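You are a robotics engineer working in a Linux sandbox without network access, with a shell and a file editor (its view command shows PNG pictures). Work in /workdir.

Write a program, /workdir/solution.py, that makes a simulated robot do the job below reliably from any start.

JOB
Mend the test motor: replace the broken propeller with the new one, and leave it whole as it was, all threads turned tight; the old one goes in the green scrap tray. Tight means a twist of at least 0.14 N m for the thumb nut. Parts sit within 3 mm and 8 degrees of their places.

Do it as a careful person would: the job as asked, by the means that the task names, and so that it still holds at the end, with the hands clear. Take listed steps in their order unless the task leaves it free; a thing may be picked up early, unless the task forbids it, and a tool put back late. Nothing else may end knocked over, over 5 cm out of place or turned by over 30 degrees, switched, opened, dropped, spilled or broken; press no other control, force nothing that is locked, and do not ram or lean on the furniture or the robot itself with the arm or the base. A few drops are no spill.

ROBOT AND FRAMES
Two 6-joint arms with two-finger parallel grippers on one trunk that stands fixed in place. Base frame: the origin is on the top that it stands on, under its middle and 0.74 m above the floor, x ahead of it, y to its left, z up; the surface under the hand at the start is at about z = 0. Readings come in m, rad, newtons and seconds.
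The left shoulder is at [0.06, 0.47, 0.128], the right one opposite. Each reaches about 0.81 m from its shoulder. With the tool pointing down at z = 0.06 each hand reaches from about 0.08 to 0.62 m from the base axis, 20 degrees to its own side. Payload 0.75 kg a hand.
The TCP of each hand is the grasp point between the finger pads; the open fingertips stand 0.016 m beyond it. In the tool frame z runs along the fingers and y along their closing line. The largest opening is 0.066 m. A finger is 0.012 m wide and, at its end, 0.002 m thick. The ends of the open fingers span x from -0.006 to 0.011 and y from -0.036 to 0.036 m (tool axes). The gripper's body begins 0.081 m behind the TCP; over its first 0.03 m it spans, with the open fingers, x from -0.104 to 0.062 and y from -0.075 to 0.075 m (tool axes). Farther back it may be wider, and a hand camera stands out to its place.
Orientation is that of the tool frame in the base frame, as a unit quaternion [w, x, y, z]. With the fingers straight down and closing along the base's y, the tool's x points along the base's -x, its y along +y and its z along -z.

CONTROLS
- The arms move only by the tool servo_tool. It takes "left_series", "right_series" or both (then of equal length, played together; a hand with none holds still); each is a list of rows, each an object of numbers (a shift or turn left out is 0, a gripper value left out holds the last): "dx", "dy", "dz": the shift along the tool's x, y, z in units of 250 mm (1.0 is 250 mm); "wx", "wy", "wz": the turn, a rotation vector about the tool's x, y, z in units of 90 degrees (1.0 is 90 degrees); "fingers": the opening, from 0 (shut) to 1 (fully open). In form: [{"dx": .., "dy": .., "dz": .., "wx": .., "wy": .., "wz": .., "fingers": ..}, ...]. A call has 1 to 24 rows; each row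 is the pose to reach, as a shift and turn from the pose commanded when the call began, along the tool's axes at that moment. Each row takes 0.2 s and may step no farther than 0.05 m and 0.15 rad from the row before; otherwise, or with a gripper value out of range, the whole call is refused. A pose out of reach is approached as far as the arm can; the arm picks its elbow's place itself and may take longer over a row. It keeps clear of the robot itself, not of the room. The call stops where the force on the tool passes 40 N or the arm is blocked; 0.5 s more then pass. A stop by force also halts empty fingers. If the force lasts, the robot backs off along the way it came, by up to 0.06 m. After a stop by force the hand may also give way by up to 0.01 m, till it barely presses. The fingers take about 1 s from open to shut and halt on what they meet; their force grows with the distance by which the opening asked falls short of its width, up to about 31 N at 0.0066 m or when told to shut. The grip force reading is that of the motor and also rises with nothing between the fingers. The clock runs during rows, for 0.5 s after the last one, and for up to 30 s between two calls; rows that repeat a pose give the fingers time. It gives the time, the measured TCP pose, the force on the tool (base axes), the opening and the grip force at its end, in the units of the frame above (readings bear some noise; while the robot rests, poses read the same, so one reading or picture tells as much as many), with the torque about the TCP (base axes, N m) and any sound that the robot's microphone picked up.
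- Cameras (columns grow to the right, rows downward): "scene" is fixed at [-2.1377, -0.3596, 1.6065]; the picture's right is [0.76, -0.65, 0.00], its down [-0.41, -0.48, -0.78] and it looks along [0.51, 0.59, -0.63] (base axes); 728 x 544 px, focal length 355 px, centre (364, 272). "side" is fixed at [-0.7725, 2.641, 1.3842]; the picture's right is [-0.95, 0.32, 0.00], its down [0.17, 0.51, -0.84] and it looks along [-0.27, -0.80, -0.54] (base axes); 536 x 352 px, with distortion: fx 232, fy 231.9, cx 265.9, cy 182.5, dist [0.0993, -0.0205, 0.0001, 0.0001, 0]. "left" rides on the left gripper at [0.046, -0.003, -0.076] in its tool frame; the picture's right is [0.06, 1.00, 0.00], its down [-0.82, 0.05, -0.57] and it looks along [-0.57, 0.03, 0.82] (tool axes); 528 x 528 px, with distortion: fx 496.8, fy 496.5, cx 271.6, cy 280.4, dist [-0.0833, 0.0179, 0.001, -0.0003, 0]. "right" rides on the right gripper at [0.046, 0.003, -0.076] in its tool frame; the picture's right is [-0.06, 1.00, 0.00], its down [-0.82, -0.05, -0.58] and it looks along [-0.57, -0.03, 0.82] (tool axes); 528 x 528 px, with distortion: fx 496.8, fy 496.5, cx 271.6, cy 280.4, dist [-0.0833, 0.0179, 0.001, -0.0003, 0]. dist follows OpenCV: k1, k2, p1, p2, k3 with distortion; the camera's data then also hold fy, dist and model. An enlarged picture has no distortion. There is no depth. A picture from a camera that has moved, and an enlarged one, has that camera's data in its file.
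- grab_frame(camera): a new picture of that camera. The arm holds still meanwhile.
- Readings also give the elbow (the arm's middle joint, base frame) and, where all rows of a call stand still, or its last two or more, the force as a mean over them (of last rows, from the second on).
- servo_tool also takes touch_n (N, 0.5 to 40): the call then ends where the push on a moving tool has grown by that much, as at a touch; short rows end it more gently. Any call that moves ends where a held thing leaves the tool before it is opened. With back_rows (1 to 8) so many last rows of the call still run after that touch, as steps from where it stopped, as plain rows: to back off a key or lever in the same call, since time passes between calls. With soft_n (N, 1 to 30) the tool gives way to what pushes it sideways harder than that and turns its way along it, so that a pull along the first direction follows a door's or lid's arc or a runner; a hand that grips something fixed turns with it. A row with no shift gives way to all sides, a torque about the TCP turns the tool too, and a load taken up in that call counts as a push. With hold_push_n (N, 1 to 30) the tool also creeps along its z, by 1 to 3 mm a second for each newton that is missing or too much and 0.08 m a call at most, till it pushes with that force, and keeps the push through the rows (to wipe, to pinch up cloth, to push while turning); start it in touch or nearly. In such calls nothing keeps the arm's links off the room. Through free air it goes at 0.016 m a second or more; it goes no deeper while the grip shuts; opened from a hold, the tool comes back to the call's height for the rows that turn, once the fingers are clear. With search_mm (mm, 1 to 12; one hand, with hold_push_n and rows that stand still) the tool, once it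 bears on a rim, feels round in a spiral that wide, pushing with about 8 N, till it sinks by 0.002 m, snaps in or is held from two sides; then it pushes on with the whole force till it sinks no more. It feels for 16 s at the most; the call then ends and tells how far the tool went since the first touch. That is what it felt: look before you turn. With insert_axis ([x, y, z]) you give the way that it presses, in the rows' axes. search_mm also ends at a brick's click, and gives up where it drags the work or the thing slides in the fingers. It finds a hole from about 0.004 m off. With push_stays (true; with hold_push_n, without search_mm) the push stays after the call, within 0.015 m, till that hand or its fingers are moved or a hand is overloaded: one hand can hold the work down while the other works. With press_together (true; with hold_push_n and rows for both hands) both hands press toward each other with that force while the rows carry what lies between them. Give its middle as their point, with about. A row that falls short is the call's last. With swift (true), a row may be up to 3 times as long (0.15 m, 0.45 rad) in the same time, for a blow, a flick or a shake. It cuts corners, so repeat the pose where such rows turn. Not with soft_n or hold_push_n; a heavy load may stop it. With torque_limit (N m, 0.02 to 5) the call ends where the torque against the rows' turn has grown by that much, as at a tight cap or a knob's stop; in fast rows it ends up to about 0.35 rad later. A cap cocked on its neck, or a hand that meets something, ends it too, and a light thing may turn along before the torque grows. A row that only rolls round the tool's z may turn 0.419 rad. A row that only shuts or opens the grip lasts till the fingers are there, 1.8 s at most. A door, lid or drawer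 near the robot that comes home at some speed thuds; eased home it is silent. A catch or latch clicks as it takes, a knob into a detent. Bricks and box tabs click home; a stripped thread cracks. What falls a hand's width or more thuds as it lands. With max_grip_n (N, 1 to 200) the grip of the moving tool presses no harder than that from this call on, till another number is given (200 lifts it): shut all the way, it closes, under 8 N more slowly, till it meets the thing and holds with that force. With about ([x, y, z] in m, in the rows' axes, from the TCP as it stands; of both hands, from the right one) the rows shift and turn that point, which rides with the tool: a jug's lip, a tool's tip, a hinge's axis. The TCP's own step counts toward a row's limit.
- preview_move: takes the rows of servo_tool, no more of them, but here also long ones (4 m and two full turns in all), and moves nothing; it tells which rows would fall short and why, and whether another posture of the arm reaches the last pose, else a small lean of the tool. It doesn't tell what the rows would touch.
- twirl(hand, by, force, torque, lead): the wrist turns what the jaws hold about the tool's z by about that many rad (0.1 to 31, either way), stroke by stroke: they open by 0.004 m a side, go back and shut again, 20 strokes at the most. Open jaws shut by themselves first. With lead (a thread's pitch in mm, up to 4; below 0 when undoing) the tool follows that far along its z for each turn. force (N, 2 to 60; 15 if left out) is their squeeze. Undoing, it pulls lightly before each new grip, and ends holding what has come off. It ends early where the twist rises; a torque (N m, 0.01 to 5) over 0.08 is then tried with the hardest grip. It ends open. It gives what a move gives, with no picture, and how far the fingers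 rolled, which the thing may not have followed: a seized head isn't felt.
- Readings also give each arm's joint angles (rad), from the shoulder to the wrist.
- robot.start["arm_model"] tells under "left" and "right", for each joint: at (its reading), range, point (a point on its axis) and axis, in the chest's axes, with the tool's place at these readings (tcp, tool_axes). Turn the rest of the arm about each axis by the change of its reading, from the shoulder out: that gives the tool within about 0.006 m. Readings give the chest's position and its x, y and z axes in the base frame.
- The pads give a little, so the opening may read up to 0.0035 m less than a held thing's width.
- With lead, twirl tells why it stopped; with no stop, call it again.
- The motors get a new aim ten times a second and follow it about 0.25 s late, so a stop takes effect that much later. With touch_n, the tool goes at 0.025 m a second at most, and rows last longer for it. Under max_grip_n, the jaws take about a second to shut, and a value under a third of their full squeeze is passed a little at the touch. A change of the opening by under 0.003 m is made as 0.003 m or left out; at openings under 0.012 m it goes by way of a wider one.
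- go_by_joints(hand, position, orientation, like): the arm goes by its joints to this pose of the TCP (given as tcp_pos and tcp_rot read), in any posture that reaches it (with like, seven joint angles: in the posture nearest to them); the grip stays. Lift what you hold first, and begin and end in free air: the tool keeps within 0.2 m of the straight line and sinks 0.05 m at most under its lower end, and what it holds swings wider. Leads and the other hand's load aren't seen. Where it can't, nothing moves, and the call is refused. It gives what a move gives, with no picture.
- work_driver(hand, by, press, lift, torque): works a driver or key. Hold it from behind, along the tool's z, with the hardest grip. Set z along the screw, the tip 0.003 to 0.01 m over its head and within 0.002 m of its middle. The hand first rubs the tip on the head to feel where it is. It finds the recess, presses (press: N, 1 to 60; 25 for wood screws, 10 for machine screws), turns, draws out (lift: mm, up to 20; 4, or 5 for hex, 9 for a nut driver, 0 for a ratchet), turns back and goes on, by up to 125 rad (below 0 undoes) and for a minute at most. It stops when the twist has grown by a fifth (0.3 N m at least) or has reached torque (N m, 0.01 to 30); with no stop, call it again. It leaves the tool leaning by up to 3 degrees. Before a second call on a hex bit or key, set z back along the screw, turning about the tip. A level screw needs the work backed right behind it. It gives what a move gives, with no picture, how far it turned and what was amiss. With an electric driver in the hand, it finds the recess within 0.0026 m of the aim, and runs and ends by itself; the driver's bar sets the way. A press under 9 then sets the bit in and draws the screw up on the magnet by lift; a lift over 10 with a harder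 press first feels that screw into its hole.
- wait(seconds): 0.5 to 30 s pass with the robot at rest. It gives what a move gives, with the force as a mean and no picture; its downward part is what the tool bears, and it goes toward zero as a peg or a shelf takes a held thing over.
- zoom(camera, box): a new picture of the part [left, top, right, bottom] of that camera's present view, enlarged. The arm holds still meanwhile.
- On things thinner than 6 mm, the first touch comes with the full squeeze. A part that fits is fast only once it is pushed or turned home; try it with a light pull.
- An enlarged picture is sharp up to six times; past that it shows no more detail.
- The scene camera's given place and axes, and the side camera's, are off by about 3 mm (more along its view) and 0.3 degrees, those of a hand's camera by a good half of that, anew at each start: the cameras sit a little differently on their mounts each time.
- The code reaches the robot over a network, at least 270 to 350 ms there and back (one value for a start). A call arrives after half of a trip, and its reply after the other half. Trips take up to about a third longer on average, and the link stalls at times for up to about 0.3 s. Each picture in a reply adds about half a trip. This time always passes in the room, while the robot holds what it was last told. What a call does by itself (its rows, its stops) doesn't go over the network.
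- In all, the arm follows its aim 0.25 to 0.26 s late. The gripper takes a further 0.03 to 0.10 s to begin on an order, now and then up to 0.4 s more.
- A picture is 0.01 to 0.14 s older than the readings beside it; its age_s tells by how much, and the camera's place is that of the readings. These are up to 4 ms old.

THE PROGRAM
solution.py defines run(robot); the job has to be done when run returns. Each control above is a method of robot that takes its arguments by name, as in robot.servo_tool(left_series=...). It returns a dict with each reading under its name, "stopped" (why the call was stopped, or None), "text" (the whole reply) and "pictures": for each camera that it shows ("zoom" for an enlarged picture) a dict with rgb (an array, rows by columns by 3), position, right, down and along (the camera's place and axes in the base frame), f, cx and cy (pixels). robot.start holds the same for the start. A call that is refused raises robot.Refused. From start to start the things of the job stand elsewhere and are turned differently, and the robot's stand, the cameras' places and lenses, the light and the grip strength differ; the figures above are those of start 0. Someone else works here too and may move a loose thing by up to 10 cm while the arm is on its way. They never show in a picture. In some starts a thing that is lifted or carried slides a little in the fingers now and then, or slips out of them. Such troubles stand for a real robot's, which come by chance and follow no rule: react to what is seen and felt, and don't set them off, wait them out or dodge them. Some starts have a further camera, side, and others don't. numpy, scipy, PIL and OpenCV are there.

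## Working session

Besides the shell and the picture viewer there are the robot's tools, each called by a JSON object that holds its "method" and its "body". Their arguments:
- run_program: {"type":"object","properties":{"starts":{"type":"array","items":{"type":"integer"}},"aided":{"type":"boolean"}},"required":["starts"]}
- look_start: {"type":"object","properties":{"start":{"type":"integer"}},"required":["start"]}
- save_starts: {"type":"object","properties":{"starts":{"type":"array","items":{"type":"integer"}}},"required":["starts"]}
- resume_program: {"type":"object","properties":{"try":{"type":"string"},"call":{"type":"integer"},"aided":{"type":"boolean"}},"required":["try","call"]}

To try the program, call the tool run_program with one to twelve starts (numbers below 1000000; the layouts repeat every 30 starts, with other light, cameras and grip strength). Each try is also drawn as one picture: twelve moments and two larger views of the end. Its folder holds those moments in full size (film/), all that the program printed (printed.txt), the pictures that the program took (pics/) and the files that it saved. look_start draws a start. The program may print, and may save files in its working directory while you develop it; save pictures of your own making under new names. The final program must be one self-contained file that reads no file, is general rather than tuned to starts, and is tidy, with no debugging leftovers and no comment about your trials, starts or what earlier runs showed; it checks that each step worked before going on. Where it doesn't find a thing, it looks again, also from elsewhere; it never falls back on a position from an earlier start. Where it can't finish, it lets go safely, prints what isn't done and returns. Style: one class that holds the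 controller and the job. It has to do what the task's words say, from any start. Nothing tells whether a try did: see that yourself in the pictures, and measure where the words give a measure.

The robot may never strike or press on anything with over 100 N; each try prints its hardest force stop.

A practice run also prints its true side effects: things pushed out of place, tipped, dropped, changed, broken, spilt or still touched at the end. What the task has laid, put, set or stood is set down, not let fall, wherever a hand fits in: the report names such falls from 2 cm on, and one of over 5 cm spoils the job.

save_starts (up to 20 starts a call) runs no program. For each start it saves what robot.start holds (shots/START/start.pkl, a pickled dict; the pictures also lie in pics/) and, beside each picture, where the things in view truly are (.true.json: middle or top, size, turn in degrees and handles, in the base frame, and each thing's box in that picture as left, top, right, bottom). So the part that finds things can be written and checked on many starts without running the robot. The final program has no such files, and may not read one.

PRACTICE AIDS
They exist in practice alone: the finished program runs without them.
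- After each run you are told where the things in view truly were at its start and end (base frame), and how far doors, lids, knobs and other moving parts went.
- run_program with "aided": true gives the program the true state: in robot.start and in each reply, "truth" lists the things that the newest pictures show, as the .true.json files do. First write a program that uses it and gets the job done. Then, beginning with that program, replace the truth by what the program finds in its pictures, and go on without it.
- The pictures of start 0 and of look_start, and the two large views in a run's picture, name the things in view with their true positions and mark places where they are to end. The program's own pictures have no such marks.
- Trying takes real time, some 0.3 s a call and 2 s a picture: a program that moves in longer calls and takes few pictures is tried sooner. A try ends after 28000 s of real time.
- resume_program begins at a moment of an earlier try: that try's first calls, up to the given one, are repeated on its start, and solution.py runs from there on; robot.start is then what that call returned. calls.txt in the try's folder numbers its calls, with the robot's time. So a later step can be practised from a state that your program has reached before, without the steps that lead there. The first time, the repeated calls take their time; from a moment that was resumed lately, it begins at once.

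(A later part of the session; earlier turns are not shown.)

```bash
cd /workdir; cat src/20_see.py src/30_parts.py
```

```text
    # --------------------------------------------------------------------- cameras

    @staticmethod
    def camera_pose(picture):
        axes = np.array([picture["right"], picture["down"], picture["along"]], float)
        return np.array(picture["position"], float), square_up(axes.T)

    def look(self, hand):
        """A new picture, with the camera's believed pose and the channels that edges are sought in."""
        view = dict(self.robot.grab_frame(camera=hand)["pictures"][hand])
        self.prepare(view, hand)
        if hand not in self.calibrated and self.gap(hand) > FULL_GAP - 0.0005:
            self.calibrate_mount(view)
        return view

    def prepare(self, view, hand):
        rgb = cv2.GaussianBlur(view["rgb"].astype(np.float32), (0, 0), 0.7)
        pale = rgb[::4, ::4].reshape(-1, 3) + 1
        pale = pale[pale.min(1) > 0.6 * pale.max(1)]
        rgb *= 160 / np.median(pale[pale.sum(1) >= np.percentile(pale.sum(1), 60)], 0)   # the bench becomes grey
        r, g, b = np.moveaxis(rgb, 2, 0)
        view["smooth"] = rgb
        grey = (r + g + b) / 3
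        view["channels"] = np.dstack([grey, cv2.morphologyEx(grey, cv2.MORPH_OPEN, DISC), r - b, r - g,
                                      60 * np.log((b + 6) / (r + 6)), 70 * np.log((g + 6) / (b + 6))])
        view["hand"], view["gap"] = hand, self.gap(hand)
        view["read"] = chain(self.camera_pose(view), invert(self.given_mount[hand]))
        view["pose"] = chain(self.corrected(hand, view["read"], self.read_joints(hand)), self.mount[hand])
        view["cover"] = self.hand_cover(view)
        return view

    @staticmethod
    def project(view, camera, points):
        """Pixels of points that are given in the same frame as the camera's pose."""
        p = (np.asarray(points) - camera[0]) @ camera[1]
        x, y = (p[..., i] / np.maximum(p[..., 2], 1e-3) for i in (0, 1))
        k1, k2, p1, p2, k3 = view.get("dist", np.zeros(5))
        r2 = np.minimum(x * x + y * y, 1.5)
        gain = 1 + r2 * (k1 + r2 * (k2 + r2 * k3))
        x, y = x * gain + 2 * p1 * x * y + p2 * (r2 + 2 * x * x), y * gain + p1 * (r2 + 2 * y * y) + 2 * p2 * x * y
        return np.stack([view["f"] * x + view["cx"], view.get("fy", view["f"]) * y + view["cy"]], -1) - 0.5

    @staticmethod
    def on_level(view, pixels, z):
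        """Where the sight lines through these pixels meet the level z."""
        lens = np.array([[view["f"], 0, view["cx"]], [0, view.get("fy", view["f"]), view["cy"]], [0, 0, 1]])
        flat = cv2.undistortPoints(np.reshape(pixels, (-1, 1, 2)) + 0.5, lens,
                                   np.array(view.get("dist", np.zeros(5)), float)).reshape(-1, 2)
        place, axes = view["pose"]
        rays = np.c_[flat, np.ones(len(flat))] @ axes.T
        return place + rays * ((z - place[2]) / np.minimum(rays[:, 2:], -0.05))

    def paint(self, mask, view, camera, points, value, grow):
        """Fill the outline of a convex body, widened by some pixels."""
        pixels = np.clip(self.project(view, camera, points), -3000, 3000)
        hull = cv2.convexHull(np.round(pixels).astype(np.int32))
        cv2.fillConvexPoly(mask, hull, value)
        cv2.polylines(mask, [hull], True, value, 2 * grow + 1)

    def hand_cover(self, view, grow=5):
        """A mask that is 9 where the fingers, and what they hold, are in the picture."""
        hand, mask = view["hand"], np.zeros(view["rgb"].shape[:2], np.uint8)
        outline = np.array([[9, 0, 16], [-2.2, 0, 16], [-13, 0, -55], [9, 2, 16], [14, 50, -38], [-5, 50, -60]]) * 1e-3
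        for side in (-1, 1):
            points = (outline + [0, view["gap"] / 2, 0]) * [1, side, 1]
            self.paint(mask, view, self.mount[hand], points, 9, grow)
        if self.held[hand]:
            for points in self.hulls(self.held[hand]):
                self.paint(mask, view, chain(invert(self.grip[hand]), self.mount[hand]), points, 9, grow + 3)
        return mask

    # ----------------------------------------------------------------- edge fitting

    @staticmethod
    def edge(points, along, rising, channel, layer):
        """Rows of an edge model: a point, the edge's way, the way in which the channel rises, and its layer."""
        n = len(points)
        return np.c_[points, np.broadcast_to(along, (n, 3)), np.broadcast_to(rising, (n, 3)),
                     np.full(n, channel), np.broadcast_to(layer, n)]

    def arc(self, eye, radius, z, rising, channel, layer, far=False, share=0.85, count=16):
        """The half of a level circle that faces the eye (or the far half); rising is (outward, upward)."""
        half = np.arccos(min(0.95, radius / np.hypot(*eye[:2])))
        middle, half = np.arctan2(eye[1], eye[0]) + far * np.pi, (np.pi - half if far else half)
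        a = middle + np.linspace(-half, half, count) * share
        out = np.c_[np.cos(a), np.sin(a), 0 * a]
        return self.edge(out * radius + UP * z, np.cross(UP, out), out * rising[0] + UP * rising[1], channel, layer)

    def flanks(self, eye, radii, heights, sign, channel, layer, count=20):
        """The outline of a turned body; with sign 1 the channel is higher on the body."""
        z = np.linspace(heights[0], heights[-1], count + 2)[1:-1]
        r, slope = np.interp(z, heights, radii), np.interp(z, heights, np.gradient(radii, heights))
        cosine = (r + slope * (eye[2] - z)) / np.hypot(*eye[:2])
        rows = []
        for side in (-1, 1):
            a = np.arctan2(eye[1], eye[0]) + side * np.arccos(np.clip(cosine, -1, 1))
            out = np.c_[np.cos(a), np.sin(a), 0 * a]
            points, normal = out * r[:, None] + z[:, None] * UP, out - slope[:, None] * UP
            rows.append(self.edge(points, unit(np.cross(normal, points - eye)), -sign * normal, channel,
                                  np.where(np.abs(cosine) < 0.98, layer, -1)))
        return np.vstack(rows)

    def find_edges(self, view, camera, edges, cover, reach):
        """For each model point: is it in sight, the edge found across it, the way across, and its weight."""
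        pixels = self.project(view, camera, edges[:, :3])
        along = unit(self.project(view, camera, edges[:, :3] + 1e-4 * edges[:, 3:6]) - pixels)
        rising = self.project(view, camera, edges[:, :3] + 1e-4 * edges[:, 6:9]) - pixels
        across = along[:, ::-1] * [-1, 1]
        across *= np.where((across * rising).sum(1) < 0, -1, 1)[:, None]
        size = np.array(cover.shape[::-1])
        u, v = np.clip(np.round(pixels).astype(int), 0, size - 1).T
        seen = ((pixels > 4) & (pixels < size - 4)).all(1) & (cover[v, u] <= edges[:, 10])
        steps, index = np.arange(-reach - 1.5, reach + 1.6, 0.5), np.arange(len(edges))
        profile = np.zeros((len(edges), len(steps)), np.float32)
        for channel in np.unique(edges[:, 9]).astype(int):
            own, image = edges[:, 9] == channel, np.ascontiguousarray(view["channels"][..., channel])
            for aside in (-2, -1, 0, 1, 2):
                at = ((pixels + aside * along)[own, None] + steps[:, None] * across[own, None]).astype(np.float32)
                profile[own] += cv2.remap(image, at[..., 0], at[..., 1], cv2.INTER_LINEAR,
                                          borderMode=cv2.BORDER_REPLICATE) / 5
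        slope, steps = profile[:, 2:] - profile[:, :-2], steps[1:-1]
        peak = (slope[:, 1:-1] >= slope[:, :-2]) & (slope[:, 1:-1] > slope[:, 2:])
        best = np.argmax(np.where(peak, slope[:, 1:-1] * np.exp(-0.5 * (steps[1:-1] / reach) ** 2), -1), 1)
        a, b, c = (slope[index, best + i] for i in range(3))
        offset = steps[best + 1] + 0.25 * np.clip((a - c) / np.minimum(a - 2 * b + c, -1e-6), -2, 2)
        weight = np.where(seen & peak[index, best] & (b > 2), np.minimum(b / 10, 1), 0)
        return seen, pixels + offset[:, None] * across, across, weight

    def fit(self, view, camera, model, pivot, spread, reaches, slack=0.4):
        """Fit the camera's pose in a body's frame to the picture.

        model(camera) gives the body's edges and the mask of what covers them; spread is the
        doubt of the first guess, as shifts and turns about the pivot, and slack that of the model,
        in pixels. Returns the pose, the number of edge points that agree with it, and the number in sight.
        """
        step, prior = np.zeros(6), np.diag((0.4 / np.asarray(spread)) ** 2)
        for reach in reaches:
            here = nudge(camera, step, pivot)
            edges, cover = model(here)
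            seen, found, across, weight = self.find_edges(view, here, edges, cover, reach)

            def misses(trial):
                return ((self.project(view, nudge(camera, trial, pivot), edges[:, :3]) - found) * across).sum(1)

            miss = misses(step)
            jacobian = np.array([(misses(step + d) - miss) / 1e-5 for d in np.eye(6) * 1e-5]).T
            for _ in range(5):
                w = weight / (1 + (miss / max(slack, reach / 5)) ** 2)
                step = step - np.linalg.solve(jacobian.T @ (w[:, None] * jacobian) + prior,
                                              jacobian.T @ (w * miss) + prior @ step)
                miss = misses(step)
        view["fit"] = (found - 0 * across, seen, weight, miss, cover, self.project(view, nudge(camera, step, pivot), edges[:, :3]))  # DEV
        return nudge(camera, step, pivot), int(((weight > 0) & (np.abs(miss) < 3 * slack)).sum()), int(seen.sum())

    def calibrate_mount(self, view):
        """Find how the camera sits on its hand, from the open fingers in its picture."""
        rows = []
        for k, (a, b) in enumerate(FINGER_LINES):
            share = np.linspace(*[(0.15, 0.85, 8), (0.08, 0.8, 14), (0.08, 0.6, 14)][k % 3])[:, None]
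            rising = [1, 0, 1] if k % 3 == 2 else [0, -np.sign(a[1]), 0]
            rows.append(self.edge(a + share * (b - a), unit(b - a), rising, GREY, 0))
        hand, model = view["hand"], (np.vstack(rows), np.zeros(view["rgb"].shape[:2], np.uint8))
        mount, good, _ = self.fit(view, self.mount[hand], lambda _: model, self.mount[hand][0],
                                  [0.002, 0.002, 0.003] + [0.003] * 3, (18, 12, 8, 4, 2.5))
        if good >= 58:
            self.mount[hand] = mount
            self.calibrated.add(hand)
            self.prepare(view, hand)
        print('   mount', hand, good, np.round(mount[0] * 1000, 2))  # DEV

    # ------------------------------------------------------------------- the stand

    def slab_edges(self, eye, slab, sign, layer, count):
        """The outline of a bevelled slab; a side that is seen at a grazing angle gives no clean edge."""
        rows = []
        for k in range(4):
            out = turn(UP * k * np.pi / 2)[:, 0]
            depth, width, (low, high, bevel) = slab[k % 2], slab[1 - k % 2], slab[2:]
            slant = (eye @ out - depth) / (eye[2] - high)
            centre = np.array([depth - bevel, low + bevel if slant > 0 else high - bevel])
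            normal = unit(centre - [eye @ out, eye[2]])[::-1] * [-1, 1]
            rim = centre + bevel * normal
            along = np.cross(UP, out)
            points = rim[0] * out + rim[1] * UP + np.linspace(-1, 1, count)[:, None] * (width - 0.004) * along
            rows.append(self.edge(points, along, sign * (normal[0] * out + normal[1] * UP), PLAIN if slab is BASE else GREY,
                                  -1 if slab is BASE and -0.02 < slant < 0.45 else layer))
        return np.vstack(rows)

    def stand_model(self, view, camera):
        eye, cover = camera[0], np.zeros(view["rgb"].shape[:2], np.uint8)
        edges = [self.slab_edges(eye, BASE, 1, 0, 28), self.slab_edges(eye, FLANGE, -1, 1, 14),
                 self.arc(eye, BELL_R, BELL_LOW, (0, -1), ORANGE, 2),
                 self.arc(eye, BELL_R, BELL_HIGH, (0, 1), ORANGE, 2),
                 self.arc(eye, PLATE_R, PLATE_LOW, (0, -1), ORANGE, 3)]
        bodies = [(corners(0.028, 0.028, 0.06, 0.064), 1), (corners(0.016, 0.016, 0.018, 0.06), 1),
                  (np.vstack([ring(BELL_R, 0.064), ring(BELL_R, BELL_HIGH)]), 2),
                  (corners(0.008, 0.005, 0.06, 0.09) + [0.034, 0, 0], 2),
                  (np.vstack([ring(PLATE_R, PLATE_LOW), ring(PLATE_R, PLATE_HIGH)]), 3),
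                  (corners(0.008, 0.008, 0.05, 0.072) - [0.026, 0, 0], 4)]
        if self.on_shaft:
            bodies.append((corners(0.012, 0.115, 0.114, 0.124), 4))
        if "cone" in self.on_shaft:
            edges += [self.arc(eye, CONE_R[0], CONE_SEAT, (0, 1), RED, 5),
                      self.flanks(eye, CONE_R, CONE_Z + CONE_SEAT, 1, RED, 5)]
            bodies.append((np.vstack([ring(r, z + CONE_SEAT) for r, z in zip(CONE_R, CONE_Z)]), 5))
        for points, layer in bodies:
            self.paint(cover, view, camera, points, layer, 3)
        return np.vstack(edges), np.maximum(cover, view["cover"])

    def stand_hulls(self):
        """Convex bodies that together enclose the stand and what is on its shaft."""
        bodies = [corners(*BASE[:4]), corners(0.036, 0.03, 0.018, 0.075), corners(0.014, 0.008, 0.06, 0.09) + [0.036, 0, 0],
                  np.vstack([ring(0.022, 0.06), ring(0.022, 0.115), ring(0.014, 0.145), ring(SHAFT_R, SHAFT_TOP)])]
        if self.on_shaft:
            bodies.append(corners(0.014, BLADE, 0.113, 0.125))
        if "cone" in self.on_shaft:
            bodies.append(self.hulls("cone")[0] + UP * CONE_SEAT)
        return bodies

    def fit_stand(self, view, camera, spread, reaches):
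        return self.fit(view, camera, lambda here: self.stand_model(view, here), UP * 0.12,
                        [spread[0]] * 3 + [spread[1]] * 3, reaches)

    def search_stand(self, view, camera):
        """Fit the stand from a rough guess, by trying several leans about the propeller's hub."""
        best = (None, 0, 1)
        for lean in [(0, 0)] + [(a, b) for a in (-0.07, 0, 0.07) for b in (-0.07, 0, 0.07) if a or b]:
            guess = nudge(camera, np.r_[0, 0, 0, lean, 0], UP * 0.15)
            fitted = self.fit_stand(view, guess, (0.02, 0.1), (24, 16, 10, 6, 4, 2.5))
            best = max(best, fitted, key=lambda f: f[1])
            if best[1] > 0.85 * best[2] and best[1] > 120:
                break
        return best

    def accept(self, view, camera):
        """Take the camera's pose, as fitted in the stand's frame, as the truth."""
        hand, view["pose"] = view["hand"], (camera[0] + self.stand, camera[1])
        self.learn_error(hand, view["read"], chain(view["pose"], invert(self.mount[hand])))

    def track(self, view):
        """Correct the hand's pose by the stand in this picture; False if it is not clearly seen."""
        guess = (view["pose"][0] - self.stand, view["pose"][1])
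        camera, good, seen = self.fit_stand(view, guess, (0.003, 0.01), (12, 7, 4, 2.5))
        print('   track', good, seen, np.round(gap_between(guess, camera) * [1e3, 1e3, 1e3, 57.3, 57.3, 57.3], 2))  # DEV
        if good < 25 or good < 0.6 * seen:
            return False
        self.accept(view, camera)
        return True

    @staticmethod
    def blobs(mask, least):
        """The pixels (column, row) of each connected patch of at least that size, the largest first."""
        count, labels, stats, _ = cv2.connectedComponentsWithStats(mask.astype(np.uint8))
        order = [k for k in 1 + np.argsort(-stats[1:, 4]) if stats[k, 4] >= least]
        return [np.argwhere(labels == k)[:, ::-1].astype(float) for k in order]

    def find_stand(self, view):
        """Find the stand by its red cone, and calibrate the hand on it."""
        red = cv2.morphologyEx(self.colour(view["smooth"], "cone").astype(np.uint8), cv2.MORPH_CLOSE, np.ones((7, 7)))
        for blob in self.blobs(red, 2000)[:2]:
            foot = self.on_level(view, blob.mean(0), CONE_SEAT + 0.02)[0] * [1, 1, 0]
            camera, good, seen = self.search_stand(view, (view["pose"][0] - foot, view["pose"][1]))
            print('   find_stand', foot, good, seen)  # DEV
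            if good > 110 and good > 0.75 * seen:
                if self.stand is None:
                    self.stand = (view["read"][0] - chain(camera, invert(self.mount["right"]))[0]) * [1, 1, 0]
                self.accept(view, camera)
                return True
        return False


    # ------------------------------------------------------------------- the parts

    @staticmethod
    def colour(rgb, name):
        """Which pixels have the colour of that thing."""
        r, g, b = np.moveaxis(rgb + 2, -1, 0)
        if name == "cone":
            return (g < 0.52 * r) & (b < 0.55 * r) & (r > 30)
        if name == "nut":
            return (b < 0.52 * g) & (g > 0.66 * r) & (g < 0.95 * r) & (r > 30)
        if name == "washer":
            return (b > 1.6 * r) & (b > 1.3 * g) & (b > 25)
        if name == "tray":
            return (g > 1.3 * r) & (g > 1.2 * b) & (g > 25)
        return (b < 0.74 * r) & (g > 0.6 * r) & (g < 0.92 * r) & (b > 0.5 * g) & (r > 35)

    @staticmethod
    def hulls(name):
        """Convex bodies that together enclose a part."""
        if name == "cone":
            return [np.vstack([ring(r, z) for r, z in zip(CONE_R, CONE_Z)])]
        bodies = [np.vstack([ring(RADIUS[name], 0), ring(RADIUS[name], HEIGHT[name])])]
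        if name in PROPELLERS:
            bodies += [corners(0.015, 0.011, 0.002, 0.01) + [x, 0, 0] for x in np.linspace(-0.1, 0.1, 9)]
        return bodies

    def part_edges(self, name, eye):
        channel, radius, top = CHANNEL[name], RADIUS[name], HEIGHT[name]
        if name == "cone":
            return np.vstack([self.arc(eye, radius, 0, (-0.5, 1), RED, 0, count=24),
                              self.flanks(eye, CONE_R, CONE_Z, 1, RED, 0)])
        out = ring(1, 0, 48)
        if name not in PROPELLERS:              # in a ratio of colours, blur draws the outline in a little
            radius -= 0.001 * np.linalg.norm(eye)
        rim, wall = out, out[out @ eye > 2 * radius]
        if name in PROPELLERS:                  # a hub shows only in outline, between its blades
            rim, wall = (a[np.abs(a[:, 0]) < 0.62] for a in (out[out @ eye < 2 * radius], wall))
        circles = ((rim, radius, top, -1), (wall, radius, NECK * (name == "nut"), -1), (out[::2], BORE_R, top, 1))
        rows = [self.edge(a * r + UP * z, np.cross(UP, a), sign * a, channel, 0) for a, r, z, sign in circles]
        for end, side in ((1, 1), (1, -1), (-1, 1), (-1, -1)) * (name in PROPELLERS):
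            x, y, upper = BLADE_ROOT
            points = np.c_[end * x, end * side * y, np.where(side > 0, upper, 0.0012)]
            rows.append(self.edge(points, unit(np.gradient(points, axis=0)), [0, -end * side, 0], channel, 0))
        return np.vstack(rows)

    def fit_part(self, view, name, pose, doubt, cover=None, share=0.6):
        """A part's pose as fitted to the picture, or None if it is not there.

        doubt is that of the guessed pose: sideways, in height and in its lean.
        """
        spread = np.r_[np.array(doubt)[[0, 0, 1, 2, 2]], 0.06 if name in PROPELLERS else 1e-4]
        cover = view["cover"] if cover is None else cover
        camera, pivot = chain(invert(pose), view["pose"]), UP * min(HEIGHT[name], 0.012)
        scale = 0.001 * view["f"] / np.linalg.norm(camera[0] - pivot)       # pixels to a millimetre
        reaches = np.maximum(np.array([2.5, 1.8, 1.2, 0.8, 0.5]) * scale, 2.5)
        camera, good, seen = self.fit(view, camera, lambda here: (self.part_edges(name, here[0]), cover),
                                      pivot, spread, reaches, slack=0.35 + 0.07 * scale)
        print('   fit_part', name, good, seen)  # DEV
        return chain(view["pose"], invert(camera)) if good >= 26 and good > share * seen else None

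    def fit_grip(self, view):
        """Measure how the held part sits in the fingers; False if it is not clearly seen."""
        hand = view["hand"]
        name, tool = self.held[hand], chain(view["pose"], invert(self.mount[hand]))
        guess, none = chain(tool, self.grip[hand]), np.zeros_like(view["cover"])
        guesses = [guess]
        if name in ("nut", "washer"):
            for blob in self.blobs(self.colour(view["smooth"], name), 5000)[:1]:
                middle = self.on_level(view, blob.mean(0), guess[0][2] + 0.7 * HEIGHT[name])[0]
                guesses.insert(0, (np.r_[middle[:2], guess[0][2]], guess[1]))
        guesses += [(guess[0] + tool[1][:, 0] * x, guess[1]) for x in (-0.003, 0.003, -0.006, 0.006)]
        for guess in guesses:
            pose = self.fit_part(view, name, guess, (0.002, 0.002, 0.05), none, 0.75)
            if pose:
                self.grip[hand] = chain(invert(tool), pose)
                view["cover"] = self.hand_cover(view)
                return True
        return False

    def plan(self, view, z):
        """The picture laid on the level z, cell by cell of the bench's map, and which cells are in sight."""
        place, cover = view["pose"][0], view["cover"].copy()
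        for points in self.stand_hulls():
            self.paint(cover, view, (place - self.stand, view["pose"][1]), points, 9, 6)
        u, v = np.moveaxis(self.project(view, view["pose"], np.dstack([BENCH, np.full(BENCH.shape[:2], z)])), 2, 0)
        u, v = u.astype(np.float32), v.astype(np.float32)
        seen = cv2.remap(cover, u, v, cv2.INTER_NEAREST, borderValue=9) == 0
        seen &= np.linalg.norm(BENCH - place[:2], axis=2) < 1.4 * (place[2] - z)
        return cv2.remap(view["smooth"], u, v, cv2.INTER_LINEAR) * seen[..., None], seen

    def map_bench(self, view):
        """Note which cells in sight are not bare bench."""
        bare, sight = True, True
        for z in (0.0, 0.02):
            rgb, seen = self.plan(view, z)
            bare, sight = bare & (rgb.min(2) > 0.78 * rgb.max(2)) & (rgb.max(2) > 58), sight & seen
        taken = cv2.morphologyEx((~bare & sight).astype(np.uint8), cv2.MORPH_OPEN, np.ones((4, 4))) > 0
        self.taken[sight] = taken[sight]

    def guesses(self, view, name, level):
        """Rough poses of what looks like that part, standing at that level."""
        if name not in PROPELLERS:
            rgb, _ = self.plan(view, level + min(0.8 * HEIGHT[name], 0.02))
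            least = 0.45 * np.pi * (RADIUS[name] / CELL) ** 2
            patches = [BENCH[tuple(blob[:, ::-1].astype(int).T)] for blob in self.blobs(self.colour(rgb, name), least)]
            return [(np.r_[patch.mean(0), level], np.eye(3)) for patch in patches if len(patch) < 9 * least]
        rgb, _ = self.plan(view, level + HEIGHT[name])
        wood, orange = self.colour(rgb, name), rgb[..., 0] - rgb[..., 2]
        radius = np.hypot(*np.mgrid[-7:8, -7:8]) * CELL
        around = cv2.erode(orange * wood, ((radius > 0.0058) & (radius < 0.0095)).astype(np.uint8))
        score, found = np.where(around > 15, around - cv2.blur(orange, (3, 3)), 0), []
        while score.max() > 5 and len(found) < 4:
            hub = BENCH[np.unravel_index(score.argmax(), score.shape)]
            away = (BENCH - hub) @ [1, 1j]
            blades = away[wood & (np.abs(away) > 0.02) & (np.abs(away) < 0.07)]
            if len(blades) > 150:
                found.append((np.r_[hub, level], turn(UP * np.angle((blades ** 2).sum()) / 2)))
            score[np.abs(away) < 0.012] = 0
        return found

    def find_part(self, view, name, near):
        """The part that is nearest to a place on the bench, as fitted to the picture; None if it is not seen."""
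        for guess in sorted(self.guesses(view, name, near[2]), key=lambda g: np.linalg.norm(g[0] - near)):
            pose = self.fit_part(view, name, guess, (0.005, 0.002, 0.002))
            if pose:
                return pose[0], turn(UP * turn_of(pose[1])[2])
        return None

    def find_tray(self, view):
        """The pose of the rectangle that best matches the green in sight, and whether the picture pins it down."""
        rgb, seen = self.plan(view, TRAY[2])
        green = self.colour(rgb, "tray")
        if green.sum() < 600:
            return None, False
        votes, best = (2.0 * green - seen).astype(np.float32), (-np.inf, None)
        pivot, box = np.argwhere(green).mean(0)[::-1], tuple(int(n) for n in TRAY[1::-1] / CELL)
        for angle in np.arange(-45, 46):
            spin = cv2.getRotationMatrix2D(tuple(pivot), -float(angle), 1)
            sums = cv2.boxFilter(cv2.warpAffine(votes, spin, votes.shape[::-1]), -1, box, normalize=False,
                                 borderType=cv2.BORDER_CONSTANT)
            cell = cv2.invertAffineTransform(spin) @ np.r_[np.argwhere(sums > sums.max() - 10).mean(0)[::-1], 1]
            pose = np.r_[BENCH[0, 0] + cell[::-1] * CELL, 0], turn(UP * np.radians(angle))
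            best = max(best, (sums.max(), pose), key=lambda b: b[0])
        x, y = np.moveaxis(np.abs((BENCH - best[1][0][:2]) @ best[1][1][:2, :2]) - TRAY[:2] / 2, 2, 0)
        end = seen & ~green & (x > 0) & (x < 0.015) & (y < 0)
        print('   tray', np.round(best[1][0], 4), np.degrees(turn_of(best[1][1]))[2], best[0], green.sum(), end.sum())  # DEV
        return best[1], best[0] > max(3000, 0.8 * green.sum()) and end.sum() > 250
```

```bash
cd /workdir; cat src/40_bench.py src/50_shaft.py
```

```text
    # ----------------------------------------------------------- work on the bench

    def obstacles(self):
        """Points (x, y, height) of the stand and of all that lies on the bench."""
        cells = BENCH[::3, ::3][self.taken[::3, ::3]]
        base = np.mgrid[-1:1:16j, -1:1:16j].reshape(2, -1).T * BASE[:2]
        stand = [np.c_[base, np.full(len(base), BASE[3])], ring(0.036, 0.07), ring(0.022, SHAFT_TOP)]
        if self.on_shaft:
            stand.append(np.linspace([-0.012, -BLADE, 0.125], [-0.012, BLADE, 0.125], 30))
        return np.vstack([np.c_[cells, np.full(len(cells), 0.036)], np.vstack(stand) + self.stand])

    @staticmethod
    def opening(name):
        return min(2 * RADIUS[name] + 0.021, FULL_GAP)

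    def room(self, points, place, yaw, name):
        """By how much the open hand, down at a part, and the part itself clear these points."""
        x, y, height = ((points - place) @ turn(UP * yaw)).T
        reach = self.opening(name) / 2 + 0.002 + np.clip(0.92 * height, 0, 0.05)
        fingers = np.maximum(np.abs(x) - 0.016, np.abs(y) - reach)
        body = np.where(height > 0.085, np.max([-0.065 - x, x - 0.107, np.abs(y) - 0.08], 0), 1)
        part = np.maximum(np.abs(x) - (BLADE if name in PROPELLERS else RADIUS[name]), np.abs(y) - RADIUS[name])
        return np.where(height > -0.005, np.min([fingers, body, part], 0), 1).min()

    def free_place(self, name):
        """A free place for a part: before the stand, and for the old propeller within both hands' reach."""
        relay = name == "old"
        wish = self.stand + ([-0.17, 0.105, 0] if relay else [-0.145, -0.02, 0])
        spots = np.mgrid[0.12:0.45:0.008, -0.52:wish[1] + (0.06 if relay else 0.035):0.008, 0:1].reshape(3, -1).T
        spots, points = spots[np.argsort(np.linalg.norm(spots - wish, axis=1))], self.obstacles()
        for margin in (0.014, 0.008, 0.003):
            for spot in spots:
                if self.room(points, spot, 0, name) > margin and all(
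                        self.reaches(hand, (spot + [-0.008, 0, 0.02], DOWN))
                        and self.highest(hand, spot + [0.008, 0, CARRY], DOWN) for hand in ("right", "left")[:1 + relay]):
                    return spot
        raise RuntimeError(f"there is no room for the {TITLE[name]}")

    def view_of(self, hand, place, height=0.2):
        """Go to where the hand's camera looks down on a place and take a picture; None if it is out of reach."""
        poses = [self.highest(hand, np.r_[place[0] - back, place[1], height], DOWN)
                 for back in (0.04, 0.02, 0, -0.02, 0.07, 0.11)]
        if not any(poses):
            return None
        self.travel(hand, max(filter(None, poses), key=lambda pose: min(pose[0][2], height - 0.03)))
        view = self.look(hand)
        self.map_bench(view)
        return view

    def seek(self, hand, name):
        """Look for a loose part where it was last, then all round there."""
        last = self.place[name]
        around = [(-0.03, 0), (-0.1, 0), (0, -0.12), (0, 0.12), (0.1, 0), (-0.1, -0.14), (-0.1, 0.14),
                  (0.1, -0.14), (0.1, 0.14), (0, -0.26), (0, 0.26)]
        for offset in around:
            view = self.view_of(hand, last + np.r_[offset, 0])
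            pose = view and self.find_part(view, name, last)
            if pose:
                self.place[name] = pose[0]
                return pose
        raise RuntimeError(f"the {TITLE[name]} is nowhere to be seen")

    def grasp_for(self, hand, name, pose):
        """The hand's pose for taking a part: across a propeller's hub, else at the turn that has most room."""
        points = self.obstacles()
        points = points[(points[:, 2] != 0.036) | (np.hypot(*(points - pose[0])[:, :2].T) > 2.4 * RADIUS[name])]
        if name in PROPELLERS:
            yaws = [turn_of(pose[1])[2]]
        else:
            yaws = sorted(np.radians([0, 30, -30, 60, -60, 90, -90, 135, 180]),
                          key=lambda yaw: -min(self.room(points, pose[0], yaw, name), 0.004))
        for yaw in yaws:
            grasp = chain((pose[0], turn(UP * yaw)), invert(GRIP))
            if self.reaches(hand, grasp) and self.room(points[points[:, 2] != 0.036], pose[0], yaw, "washer") > 0:
                return grasp
        raise RuntimeError(f"the {hand} hand cannot get at the {TITLE[name]}")

    def holds(self, hand, name):
        return abs(self.gap(hand) - 2 * RADIUS[name] + 0.001) < 0.004

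    def take(self, hand, name):
        """Shut the fingers on a part."""
        self.set_gap(hand, 0, max_grip_n=200)
        if not self.holds(hand, name):
            raise RuntimeError(f"the fingers missed the {TITLE[name]}")
        self.held[hand], self.grip[hand] = name, GRIP

    def let_go(self, hand, gap):
        self.set_gap(hand, gap)
        self.held[hand] = None

    def pick(self, hand, name):
        """Find a loose part and take it up."""
        pose = self.seek(hand, name)
        hover = max(HEIGHT[name] + 0.008, 0.036)
        self.travel(hand, raised(self.grasp_for(hand, name, pose), hover), gap=self.opening(name))
        pose = self.find_part(self.look(hand), name, pose[0])
        if not pose:
            raise RuntimeError(f"the {TITLE[name]} is not where it was")
        self.place[name], grasp = pose[0], self.grasp_for(hand, name, pose)
        if np.hypot(*(grasp[0] - self.pose(hand)[0])[:2]) > 0.02:
            raise RuntimeError(f"the {TITLE[name]} has been moved")
        self.follow(hand, self.line(hand, [raised(grasp, hover - 0.01), raised(grasp, 0.004)], 0.04), touch_n=12)
        pose = self.fit_part(self.look(hand), name, pose, (0.003, 0.002, 0.02))
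        if not pose:
            raise RuntimeError(f"the {TITLE[name]} is not between the fingers")
        axes = turn(np.cross(UP, pose[1][:, 2])) @ grasp[1]
        self.settle(hand, (pose[0] - axes @ GRIP[0], axes), sideways=0.002, lean=0.022, tries=3)
        self.take(hand, name)
        self.move(hand, raised(self.pose(hand), 0.03), speed=0.04)

    def set_down(self, hand, pose, gap):
        """Lower the held part to this pose till it touches, let go and rise."""
        goal = chain(pose, invert(self.grip[hand]))
        self.move(hand, raised(goal, 0.06))
        self.move(hand, raised(goal, 0.014), speed=0.08)
        self.shift(hand, np.arange(1, 9)[:, None] * -0.0035 * UP, touch_n=6)
        foot = chain(self.pose(hand), self.grip[hand])[0]
        if foot[2] > pose[0][2] + 0.007:
            self.shift(hand, np.arange(1, 7)[:, None] * -0.0035 * UP, touch_n=8)
            foot = chain(self.pose(hand), self.grip[hand])[0]
        if foot[2] > pose[0][2] + 0.016:
            raise RuntimeError(f"something is under the {TITLE[self.held[hand]]}")
        self.place[self.held[hand]] = np.r_[foot[:2], pose[0][2]]
        self.let_go(hand, gap)
        self.move(hand, raised(self.pose(hand), 0.06), speed=0.08)

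    def park(self, name):
        """Stand the right hand's part on a free place, which is looked at first."""
        for _ in range(4):
            spot = self.free_place(name)
            self.travel("right", self.highest("right", spot + [0.008, 0, CARRY], DOWN))
            view = self.look("right")
            self.fit_grip(view)
            self.map_bench(view)
            if self.room(self.obstacles(), spot, 0, name) > 0.002:
                break
        else:
            raise RuntimeError(f"there is no room for the {TITLE[name]}")
        self.grip["right"] = self.grip["right"][0], DOWN
        self.set_down("right", (spot, np.eye(3)), self.opening(name))
        self.taken |= np.linalg.norm(BENCH - self.place[name][:2], axis=2) < RADIUS[name]

    def locate_tray(self):
        """Look at the tray with the left hand, from where it is thought to be."""
        for offset in ((0, 0.1), (0, 0.1), (-0.05, 0), (0, -0.1), (0.08, 0.1), (0, 0.2)):
            view = self.view_of("left", self.place["tray"] + np.r_[offset, 0] - [0.13, 0, 0], 0.26)
            pose, sure = self.find_tray(view) if view else (None, False)
            if pose:
                self.place["tray"] = pose[0]
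            if sure:
                return pose, view
        raise RuntimeError("the scrap tray is nowhere to be seen")

    def lay_in_tray(self):
        pose, view = self.locate_tray()
        self.fit_grip(view)
        self.grip["left"] = self.grip["left"][0], DOWN
        self.travel("left", raised(chain(pose, invert(self.grip["left"])), 0.12))
        rgb, seen = self.plan(self.look("left"), TRAY[2] / 2)
        inside = (np.abs((BENCH - pose[0][:2]) @ pose[1][:2, :2]) < TRAY[:2] / 2 - 0.012).all(2)
        print('   green', self.colour(rgb, "tray")[seen & inside].mean(), (seen & inside).sum())  # DEV
        if self.colour(rgb, "tray")[seen & inside].mean() < 0.75:
            raise RuntimeError("the scrap tray is not where it was")
        self.set_down("left", raised(pose, 0.004), 2 * RADIUS["old"] + 0.007)

    def is_in_tray(self):
        """Look whether the broken propeller lies in the tray."""
        (middle, axes), _ = self.locate_tray()
        hub, along = self.seek("left", "old")
        ends = (hub - middle + np.outer([-BLADE, BLADE], along[:, 0])) @ axes
        print('   in tray', ends * 1000)  # DEV
        return (np.abs(ends[:, :2]) < TRAY[:2] / 2 + 0.008).all()

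    # ------------------------------------------------------------ work on the shaft

    def watch(self):
        """A picture from the right hand, with the hand's pose corrected by the stand and the held part measured."""
        view = self.look("right")
        view["grip"] = bool(self.held["right"]) and self.fit_grip(view)
        view["tracked"] = self.track(view)
        return view

    def on_axis(self, name, z):
        """A part's pose on the shaft, with its foot at that height. Turned so, the fingers miss the blades."""
        return self.stand + UP * z, turn(UP * -np.pi / 2 * (name not in ("nut", "cone")))

    def foot(self):
        return chain(self.pose("right"), self.grip["right"])[0][2]

    def face_stand(self, gap=None):
        """Come before the stand and make sure of the hand's pose there."""
        for offset in ([-0.05, 0, 0.195], [-0.08, 0, 0.195], [-0.07, -0.04, 0.195]):
            self.travel("right", (self.stand + offset, DOWN), gap)
            view = self.watch()
            if view["tracked"]:
                return view
        raise RuntimeError("the test stand is not clearly seen")

    def seen_on_shaft(self, view, name):
        """The pose of the topmost part on the shaft as fitted to the picture, or None if it is not there."""
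        cover = view["cover"].copy()
        if name != "cone":
            shaft = np.vstack([ring(SHAFT_R, SEAT[name] + HEIGHT[name]), ring(SHAFT_R, SHAFT_TOP)])
            self.paint(cover, view, view["pose"], shaft + self.stand, 9, 2)
        for lift in (0, 0.004, 0.008, 0.013, 0.019, 0.025):
            pose = self.fit_part(view, name, self.on_axis(name, SEAT[name] + lift), (0.0003, 0.003, 0.002), cover, 0.7)
            if pose and np.hypot(*(pose[0] - self.stand)[:2]) < 0.002:
                return pose
        return None

    def inspect(self, name):
        """Look whether that part is the topmost on the shaft, and how it sits there."""
        pose = self.seen_on_shaft(self.face_stand(FULL_GAP), name)
        self.on_shaft = [part for part in self.on_shaft if part != name] + [name] * bool(pose)
        print('   ON SHAFT', name, pose and ((pose[0] - self.stand) * 1000, np.degrees(turn_of(pose[1]))))  # DEV
        if not pose:
            return None
        foot = pose[0][2] if pose[0][2] > SEAT[name] + 0.0025 else SEAT[name]
        return self.stand + UP * foot, turn(UP * turn_of(pose[1])[2])

    def close_in(self, name, pose):
        """From before the stand, bring the open fingers round a part on the shaft."""
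        goal = chain(pose, invert(NUT_GRIP if name == "nut" else GRIP))
        self.move("right", (np.r_[goal[0][:2], CARRY], goal[1]), raised(goal, 0.018), speed=0.08, gap=self.opening(name))
        if not self.watch()["tracked"]:
            raise RuntimeError("the test stand is not where it was")
        self.move("right", raised(goal, 0.002), speed=0.04)
        self.watch()
        self.settle("right", goal)

    def draw_off(self, name):
        """Pull the held part straight up, clear of the shaft."""
        self.on_shaft = [part for part in self.on_shaft if part != name]
        for _ in range(4):
            self.follow("right", self.line("right", [raised(self.pose("right"), SHAFT_TOP + 0.013 - self.foot())], 0.03))
            if self.foot() > SHAFT_TOP + 0.004 and self.holds("right", name):
                return
        raise RuntimeError(f"the {TITLE[name]} did not come off")

    def stroke(self, to, gap, step=0.41, **options):
        """Set the fingers and roll the wrist to that angle; shut fingers follow the thread."""
        by = to - self.read_joints("right")[5]
        lead = self.read_pose("right")[1].T @ UP * -PITCH * by / (2 * np.pi) * (gap == 0)
        rows = [dict(self.row((lead * share, np.eye(3))), wz=float(by * share / (np.pi / 2)), fingers=gap / FULL_GAP)
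                for share in np.linspace(0, 1, int(abs(by) / step) + 2)]
        stopped = self.call("servo_tool", right_series=rows, **options)["stopped"]
        if gap == 0 and not self.holds("right", "nut"):
            raise RuntimeError("the fingers are not on the thumb nut")
        return stopped

    def new_grip(self, angle, foot):
        """Let go of the nut, roll back to that angle, and keep the open fingers centred on it."""
        self.stroke(angle, 0.04)
        self.held["right"] = None
        view = self.watch()
        if not view["tracked"]:
            raise RuntimeError("the test stand is not where it was")
        goal = self.stand + UP * (foot + NUT_GRIP[0][2]), upright(yaw_of(self.pose("right")[1]))
        self.settle("right", goal, sideways=0.0018, upward=0.0028)
        return view

    def is_free(self):
        """Whether the nut in the fingers follows a light pull; if not, the pull is taken back."""
        before = self.pose("right")[0][2]
        self.shift("right", [UP * 0.004, UP * 0.008])
        if self.pose("right")[0][2] > before + 0.003:
            return True
        self.shift("right", [UP * -0.004, UP * -0.008])
        return False

    def unscrew(self, foot):
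        """Turn the nut off its thread, stroke by stroke; it ends in the fingers."""
        for _ in range(14):
            self.new_grip(SWEEP, min(foot, SEAT["nut"] + THREAD))
            self.stroke(-SWEEP, 0, max_grip_n=200)
            foot += PITCH * SWEEP / np.pi
            if foot > SEAT["nut"] + THREAD and self.is_free():
                self.held["right"], self.grip["right"] = "nut", NUT_GRIP
                return
        raise RuntimeError("the thumb nut does not come off its thread")

    def screw_on(self, foot):
        """Run the nut down its thread, stroke by stroke, and turn it tight."""
        for _ in range(12):
            self.new_grip(-SWEEP, foot)
            self.truth('nut')  # DEV
            foot = max(foot - PITCH * SWEEP / np.pi, SEAT["nut"])
            if self.stroke(SWEEP, 0, step=0.26, max_grip_n=200, torque_limit=0.08) and self.tighten():
                return
        raise RuntimeError("the thumb nut does not get tight")

    def tighten(self):
        """Turn the nut on slowly; whether it stops the wrist with the full twist twice in a row."""
        for _ in range(2):
            self.new_grip(0.5, SEAT["nut"])
            self.truth('nut', 'washer', 'new', 'plate')  # DEV
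            if not self.stroke(1.2, 0, step=0.05, max_grip_n=200, torque_limit=TWIST):
                return False
        return True

    def hold_above(self, name):
        """The hand's pose with the part above the shaft's tip; it makes up for the part's lean as its reach allows."""
        place, axes = self.grip["right"]
        lean = np.cross(axes[:, 2], DOWN[:, 2])
        for share in (0.4, 1):
            pose = chain(self.on_axis(name, SHAFT_TOP + 0.012), invert((place, turn(lean * share) @ axes)))
            if self.reaches("right", raised(pose, 0.008)):
                break
        return pose

    def over_shaft(self, name):
        """Hold the part just above the shaft's tip, true to its axis."""
        self.move("right", self.hold_above(name), speed=0.08)
        view = self.watch()
        if not (view["tracked"] and view["grip"]):
            raise RuntimeError(f"the {TITLE[name]} is not clearly seen over the shaft")
        self.settle("right", self.hold_above(name), sideways=0.0013, upward=0.007, tries=4)

    def slide_down(self, depth):
        """Lower the held part till its foot is at that height. Where it sticks, it circles toward the shaft's axis."""
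        aim, circles = self.foot(), 0
        while self.foot() > depth + 0.002 and circles < 5:
            step = max(min(self.foot(), SHAFT_TOP + 0.002) - 0.01, depth - 0.004) - aim
            if step < -0.003:
                stopped = self.follow("right", self.line("right", [raised(self.pose("right"), step)], 0.015))
                aim, circles = aim + step, 0
            else:
                off = (self.stand - chain(self.pose("right"), self.grip["right"])[0]) * [1, 1, 0]
                circle = np.tile(ring(0.003 + 0.001 * circles, 0, 12), (2, 1))[:16]
                stopped = self.shift("right", off + np.vstack([circle, np.zeros((2, 3))]))
                circles += 1
            if stopped:
                raise RuntimeError(f"the {TITLE[self.held['right']]} met something on its way down the shaft")
            if self.foot() < depth + 0.005 and circles == 2:
                break
        return self.foot() < depth + 0.006

    def thread_on(self, name):
        """Get the held part's bore onto the shaft and lower it as far as it slides."""
        self.face_stand()
        for _ in range(4):
            self.over_shaft(name)
            if self.slide_down(SEAT[name] + THREAD * (name == "nut")):
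                self.on_shaft.append(name)
                return
            self.draw_off(name)
        raise RuntimeError(f"the {TITLE[name]} does not go onto the shaft")

    def push_home(self):
        """Press on the cone's shoulders with the half-shut fingers till it snaps into its catch."""
        above = chain(self.on_axis("cone", SEAT["cone"] + 0.043), invert(GRIP))
        for force in (24, 28, 32):
            self.move("right", above, speed=0.06)
            self.watch()
            self.settle("right", above, sideways=0.0015, upward=0.005, tries=4)
            self.set_gap("right", 0.027)
            self.shift("right", np.arange(1, 25)[:, None] * -0.0025 * UP, touch_n=force)
            self.set_gap("right", FULL_GAP)
            self.look("right"); self.truth('cone')  # DEV
            if self.snapped:
                return
        raise RuntimeError("the spinner cone does not snap home")
```

```bash
cd /workdir; cat src/60_job.py src/90_dev.py; cat full.py
```

```text
    # --------------------------------------------------------------------- the job

    def rest_left(self):
        place = self.pose("left")[0]
        if place[1] < 0.3:
            self.travel("left", (np.array([0.22, 0.32, 0.27]), DOWN), FULL_GAP)

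    def survey(self):
        """Find the test stand, calibrate the right hand on it, and map the bench before it."""
        self.rest_left()
        for x, y in ((0.24, -0.09), (0.22, -0.15), (0.24, -0.03), (0.2, -0.09), (0.3, -0.12), (0.24, -0.24)):
            self.move("right", (np.array([x, y, 0.25]), DOWN), gap=FULL_GAP)
            if self.find_stand(self.look("right")):
                break
        else:
            raise RuntimeError("the test stand is nowhere to be seen")
        self.place["new"] = self.stand + [-0.06, -0.2, PEG_LEVEL]
        self.place["tray"] = self.stand + [-0.04, 0.23, 0]
        for aside in (0.03, -0.16):
            self.view_of("right", np.array([0.21, self.stand[1] + aside, 0]), 0.22)
        self.seek("right", "new")

    def calibrate_left(self):
        for offset in ([-0.15, 0.12, 0.2], [-0.12, 0.15, 0.2], [-0.09, 0.17, 0.2], [-0.17, 0.09, 0.18]):
            pose = self.highest("left", self.stand + offset, upright(np.arctan2(-offset[1], -offset[0])))
            if not pose:
                continue
            self.travel("left", pose, FULL_GAP)
            view = self.look("left")
            camera, good, seen = self.search_stand(view, (view["pose"][0] - self.stand, view["pose"][1]))
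            print('   left', good, seen)  # DEV
            if good > 70 and good > 0.75 * seen:
                return self.accept(view, camera)
        raise RuntimeError("the left hand does not see the test stand")

    def take_off(self, name, pose):
        """Take the topmost part off the shaft, where it was seen at this pose."""
        self.close_in(name, pose)
        if name == "nut":
            self.unscrew(pose[0][2])
        else:
            self.take("right", name)
        self.draw_off(name)

    def strip(self, name, again):
        """Take a part off the shaft and stand it on the bench."""
        if not self.held["right"]:
            pose = self.inspect(name)
            if pose:
                self.take_off(name, pose)
            elif name in self.place:
                self.pick("right", name)
            else:
                raise RuntimeError(f"the {TITLE[name]} is not seen on the shaft")
        self.park(name)

    def scrap(self, name, again):
        """Carry the broken propeller to the tray with the left hand."""
        if not again:
            self.view_of("right", self.place["new"])
        if not self.held["left"]:
            self.calibrate_left()
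            self.pick("left", name)
        self.lay_in_tray()
        if not self.is_in_tray():
            raise RuntimeError("the broken propeller is not inside the scrap tray")
        self.rest_left()

    def build(self, name, again):
        """Put a part on the shaft and make it fast."""
        pose = self.inspect(name) if again and not self.held["right"] else None
        if pose and name == "nut":
            self.close_in(name, pose)
        elif not pose or name != "cone" or pose[0][2] > SEAT[name] + 0.004:
            if pose:
                self.take_off(name, pose)
            elif not self.held["right"]:
                self.pick("right", name)
            self.thread_on(name)
        if name == "nut":
            self.screw_on(pose[0][2] if pose else SEAT[name] + THREAD)
        self.let_go("right", self.opening(name))
        if name == "cone":
            self.push_home()
        self.rise("right")
        pose = self.inspect(name)
        self.truth('new', 'washer', 'nut', 'cone', 'test stand')  # DEV
        miss = gap_between(self.on_axis(name, SEAT[name]), pose) if pose else np.ones(6)
        if miss[2] > 0.001 or (name == "new" and abs(miss[5]) > 0.08):
            raise RuntimeError(f"the {TITLE[name]} does not sit in its place")

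    def regain(self):
        """After a mishap: see what the hands still hold, open the empty ones and take both up."""
        for hand in ("right", "left"):
            name = self.held[hand]
            if name and not self.holds(hand, name):
                self.place[name], self.held[hand] = self.pose(hand)[0] * [1, 1, 0], None
            if not self.held[hand] and self.gap(hand) < 0.045:
                self.set_gap(hand, self.gap(hand) + 0.016)
            self.rise(hand)

    def attempt(self, step, name):
        """Do a step of the job, starting it anew after a mishap."""
        for count in range(5):
            try:
                if count:
                    self.regain()
                return step(name, count > 0)
            except (RuntimeError, self.robot.Refused) as error:
                trouble = error
                print(f"Trouble: {error}.")
        raise RuntimeError(trouble)

    def withdraw(self):
        """Set down what is still held, and take the hands clear."""
        self.regain()
        if self.held["left"]:
            spot = self.place["old"]
            self.travel("left", self.highest("left", spot + UP * CARRY, DOWN))
            self.set_down("left", (spot, np.eye(3)), self.opening("old"))
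        self.rest_left()
        if self.held["right"]:
            self.park(self.held["right"])
        self.travel("right", (np.array([0.22, -0.2, 0.25]), DOWN), FULL_GAP)

    def work(self):
        steps = [(f"taking off the {TITLE[name]}", self.strip, name) for name in ("cone", "nut", "washer", "old")]
        steps.append(("scrapping the broken propeller", self.scrap, "old"))
        steps += [(f"fitting the {TITLE[name]}", self.build, name) for name in ("new", "washer", "nut", "cone")]
        try:
            self.attempt(lambda *_: self.survey(), None)
            while steps:
                self.attempt(*steps[0][1:])
                steps.pop(0)
            print("The motor is mended.")
        except RuntimeError:
            print("Not done: " + ", ".join(step[0] for step in steps) + ".")
        try:
            self.withdraw()
        except (RuntimeError, self.robot.Refused) as error:
            print(f"The hands are not clear: {error}.")


import pickle, time, os
np.set_printoptions(precision=2, suppress=True, linewidth=200)
class Dev(MotorRepair):
    log = []; rec = []; quiet = False
    def call(self, name, **a):
        r = super().call(name, **a)
        self.ncall = getattr(self, 'ncall', 0) + 1
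        h = a.get('hand') or ('left' if 'left_series' in a else 'right')
        self.rec.append(dict(n=self.ncall, hand=h, args=a, q=self.joints(h), pose=self.pose(h), F=r[h + '_contact_force'], T=r[h + '_torque'], play=self.play[h].copy(), stopped=r['stopped']))
        if self.quiet: return r
        p, R = self.pose(h); tail = ' | '.join(r['text'].split('chest axes')[-1].strip().split('\n')[1:])
        n = len(a.get(h + '_series', [])); o = {k: v for k, v in a.items() if 'series' not in k and k != 'hand'}
        s = self.stand if self.stand is not None else np.zeros(3)
        print(f"#{self.ncall} [{r['clock']:.0f}] {name[:5]} {h[0]}{n} {o or ''} p={np.round((p - s) * 1000, 1)} r={np.round(np.degrees(turn_of(R @ DOWN.T)), 1)} F={r[h + '_contact_force']} q={np.round(self.joints(h)[:5]*1000).astype(int)} Tz={r[h + '_torque'][2]} gap={r[h + '_finger_gap'] * 1000:.1f} gf={r[h + '_grasp_force']} j7={r[h + '_joint angles'][6]} {tail}")
        return r
    def follow(self, hand, path, gap=None, **o):
        q0, p0 = self.joints(hand), self.play[hand].copy()
        r = super().follow(hand, path, gap, **o)
        self.rec[-1].update(q0=q0, play0=p0, goal=path[-1], play1=self.play[hand].copy(), held=self.held[hand])
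        return r
    def look(self, hand):
        self.ncall = getattr(self, 'ncall', 0) + 1
        real = self.robot; log = self.log; me = self
        class Spy:
            def grab_frame(s, camera):
                r = real.grab_frame(camera=camera)
                raw = dict(r['pictures'][camera]); raw['png'] = cv2.imencode('.png', raw.pop('rgb'), [cv2.IMWRITE_PNG_COMPRESSION, 1])[1]
                log.append(dict(pic=raw, hand=hand, tag=str(me.ncall), state=pickle.dumps(me.state()), truth=r.get('truth')))
                print(f'#{me.ncall} look {len(log) - 1}')
                return r
        self.robot = Spy()
        try: return super().look(hand)
        finally: self.robot = real
    def fit_grip(self, view):
        ok = super().fit_grip(view); h = view['hand']; g = self.grip[h]
        print('   grip', ok, self.held[h], g[0] * 1000, 'lean', np.degrees(g[1][:2, 2]), 'yaw', np.degrees(np.arctan2(g[1][1, 0], -g[1][0, 0])).round(1))
        self.truth(TITLE[self.held[h]])
        return ok
    def zoom(self, hand, box):
        r = self.robot.zoom(camera=hand, box=box); self.ncall += 1
        self.log.append(dict(pic=dict(r['pictures']['zoom']), hand=hand, tag=str(self.ncall), state=pickle.dumps(self.state()), truth=r.get('truth')))
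    def state(self):
        d = {k: v for k, v in self.__dict__.items() if k not in ('robot', 'now')}
        d['taken'] = np.packbits(self.taken)
        d['now'] = {k: v for k, v in self.now.items() if k not in ('pictures', 'text', 'truth')}
        return d
    def mark(self, name):
        pickle.dump(self.state(), open(f'state_{name}.pkl', 'wb')); print('MARK', name, 'call', self.ncall)
    def truth(self, *names):
        for t in (self.log[-1]['truth'] or []):
            if any(n in t['name'] for n in names): print('   TRUTH', t['name'], t.get('centre'), 'yaw', t.get('yaw'), 'tilt', t.get('tilt'), t.get('foot_top_z'))
    @classmethod
    def load(cls, robot, path, index=None):
        d = pickle.load(open(path, 'rb'))
        s = cls.__new__(cls); s.__dict__.update(d if index is None else pickle.loads(d[index]['state'])); s.robot = robot
        s.taken = np.unpackbits(s.taken)[:BENCH[..., 0].size].reshape(BENCH.shape[:2]) > 0
        s.now.update({k: v for k, v in robot.start.items() if k != 'pictures'}); return s
    def save(self):
        pickle.dump(self.log, open('log.pkl', 'wb'))
def run(robot):
    import traceback, contextlib
    with open('trace.txt', 'w') as f, contextlib.redirect_stdout(f):
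        try:
            experiment(robot)
        except Exception:
            print('!' + ' < '.join(f'{x.name}:{x.lineno}' for x in traceback.extract_tb(__import__('sys').exc_info()[2])[:1:-1]), traceback.format_exc().strip().split('\n')[-1])
    print(''.join(l for l in open('trace.txt') if l[0] not in '# M')[-900:])
    pickle.dump(Dev.log, open('log.pkl', 'wb')); pickle.dump(Dev.rec, open('rec.pkl', 'wb'))
def experiment(robot):
    Dev(robot).work()
```

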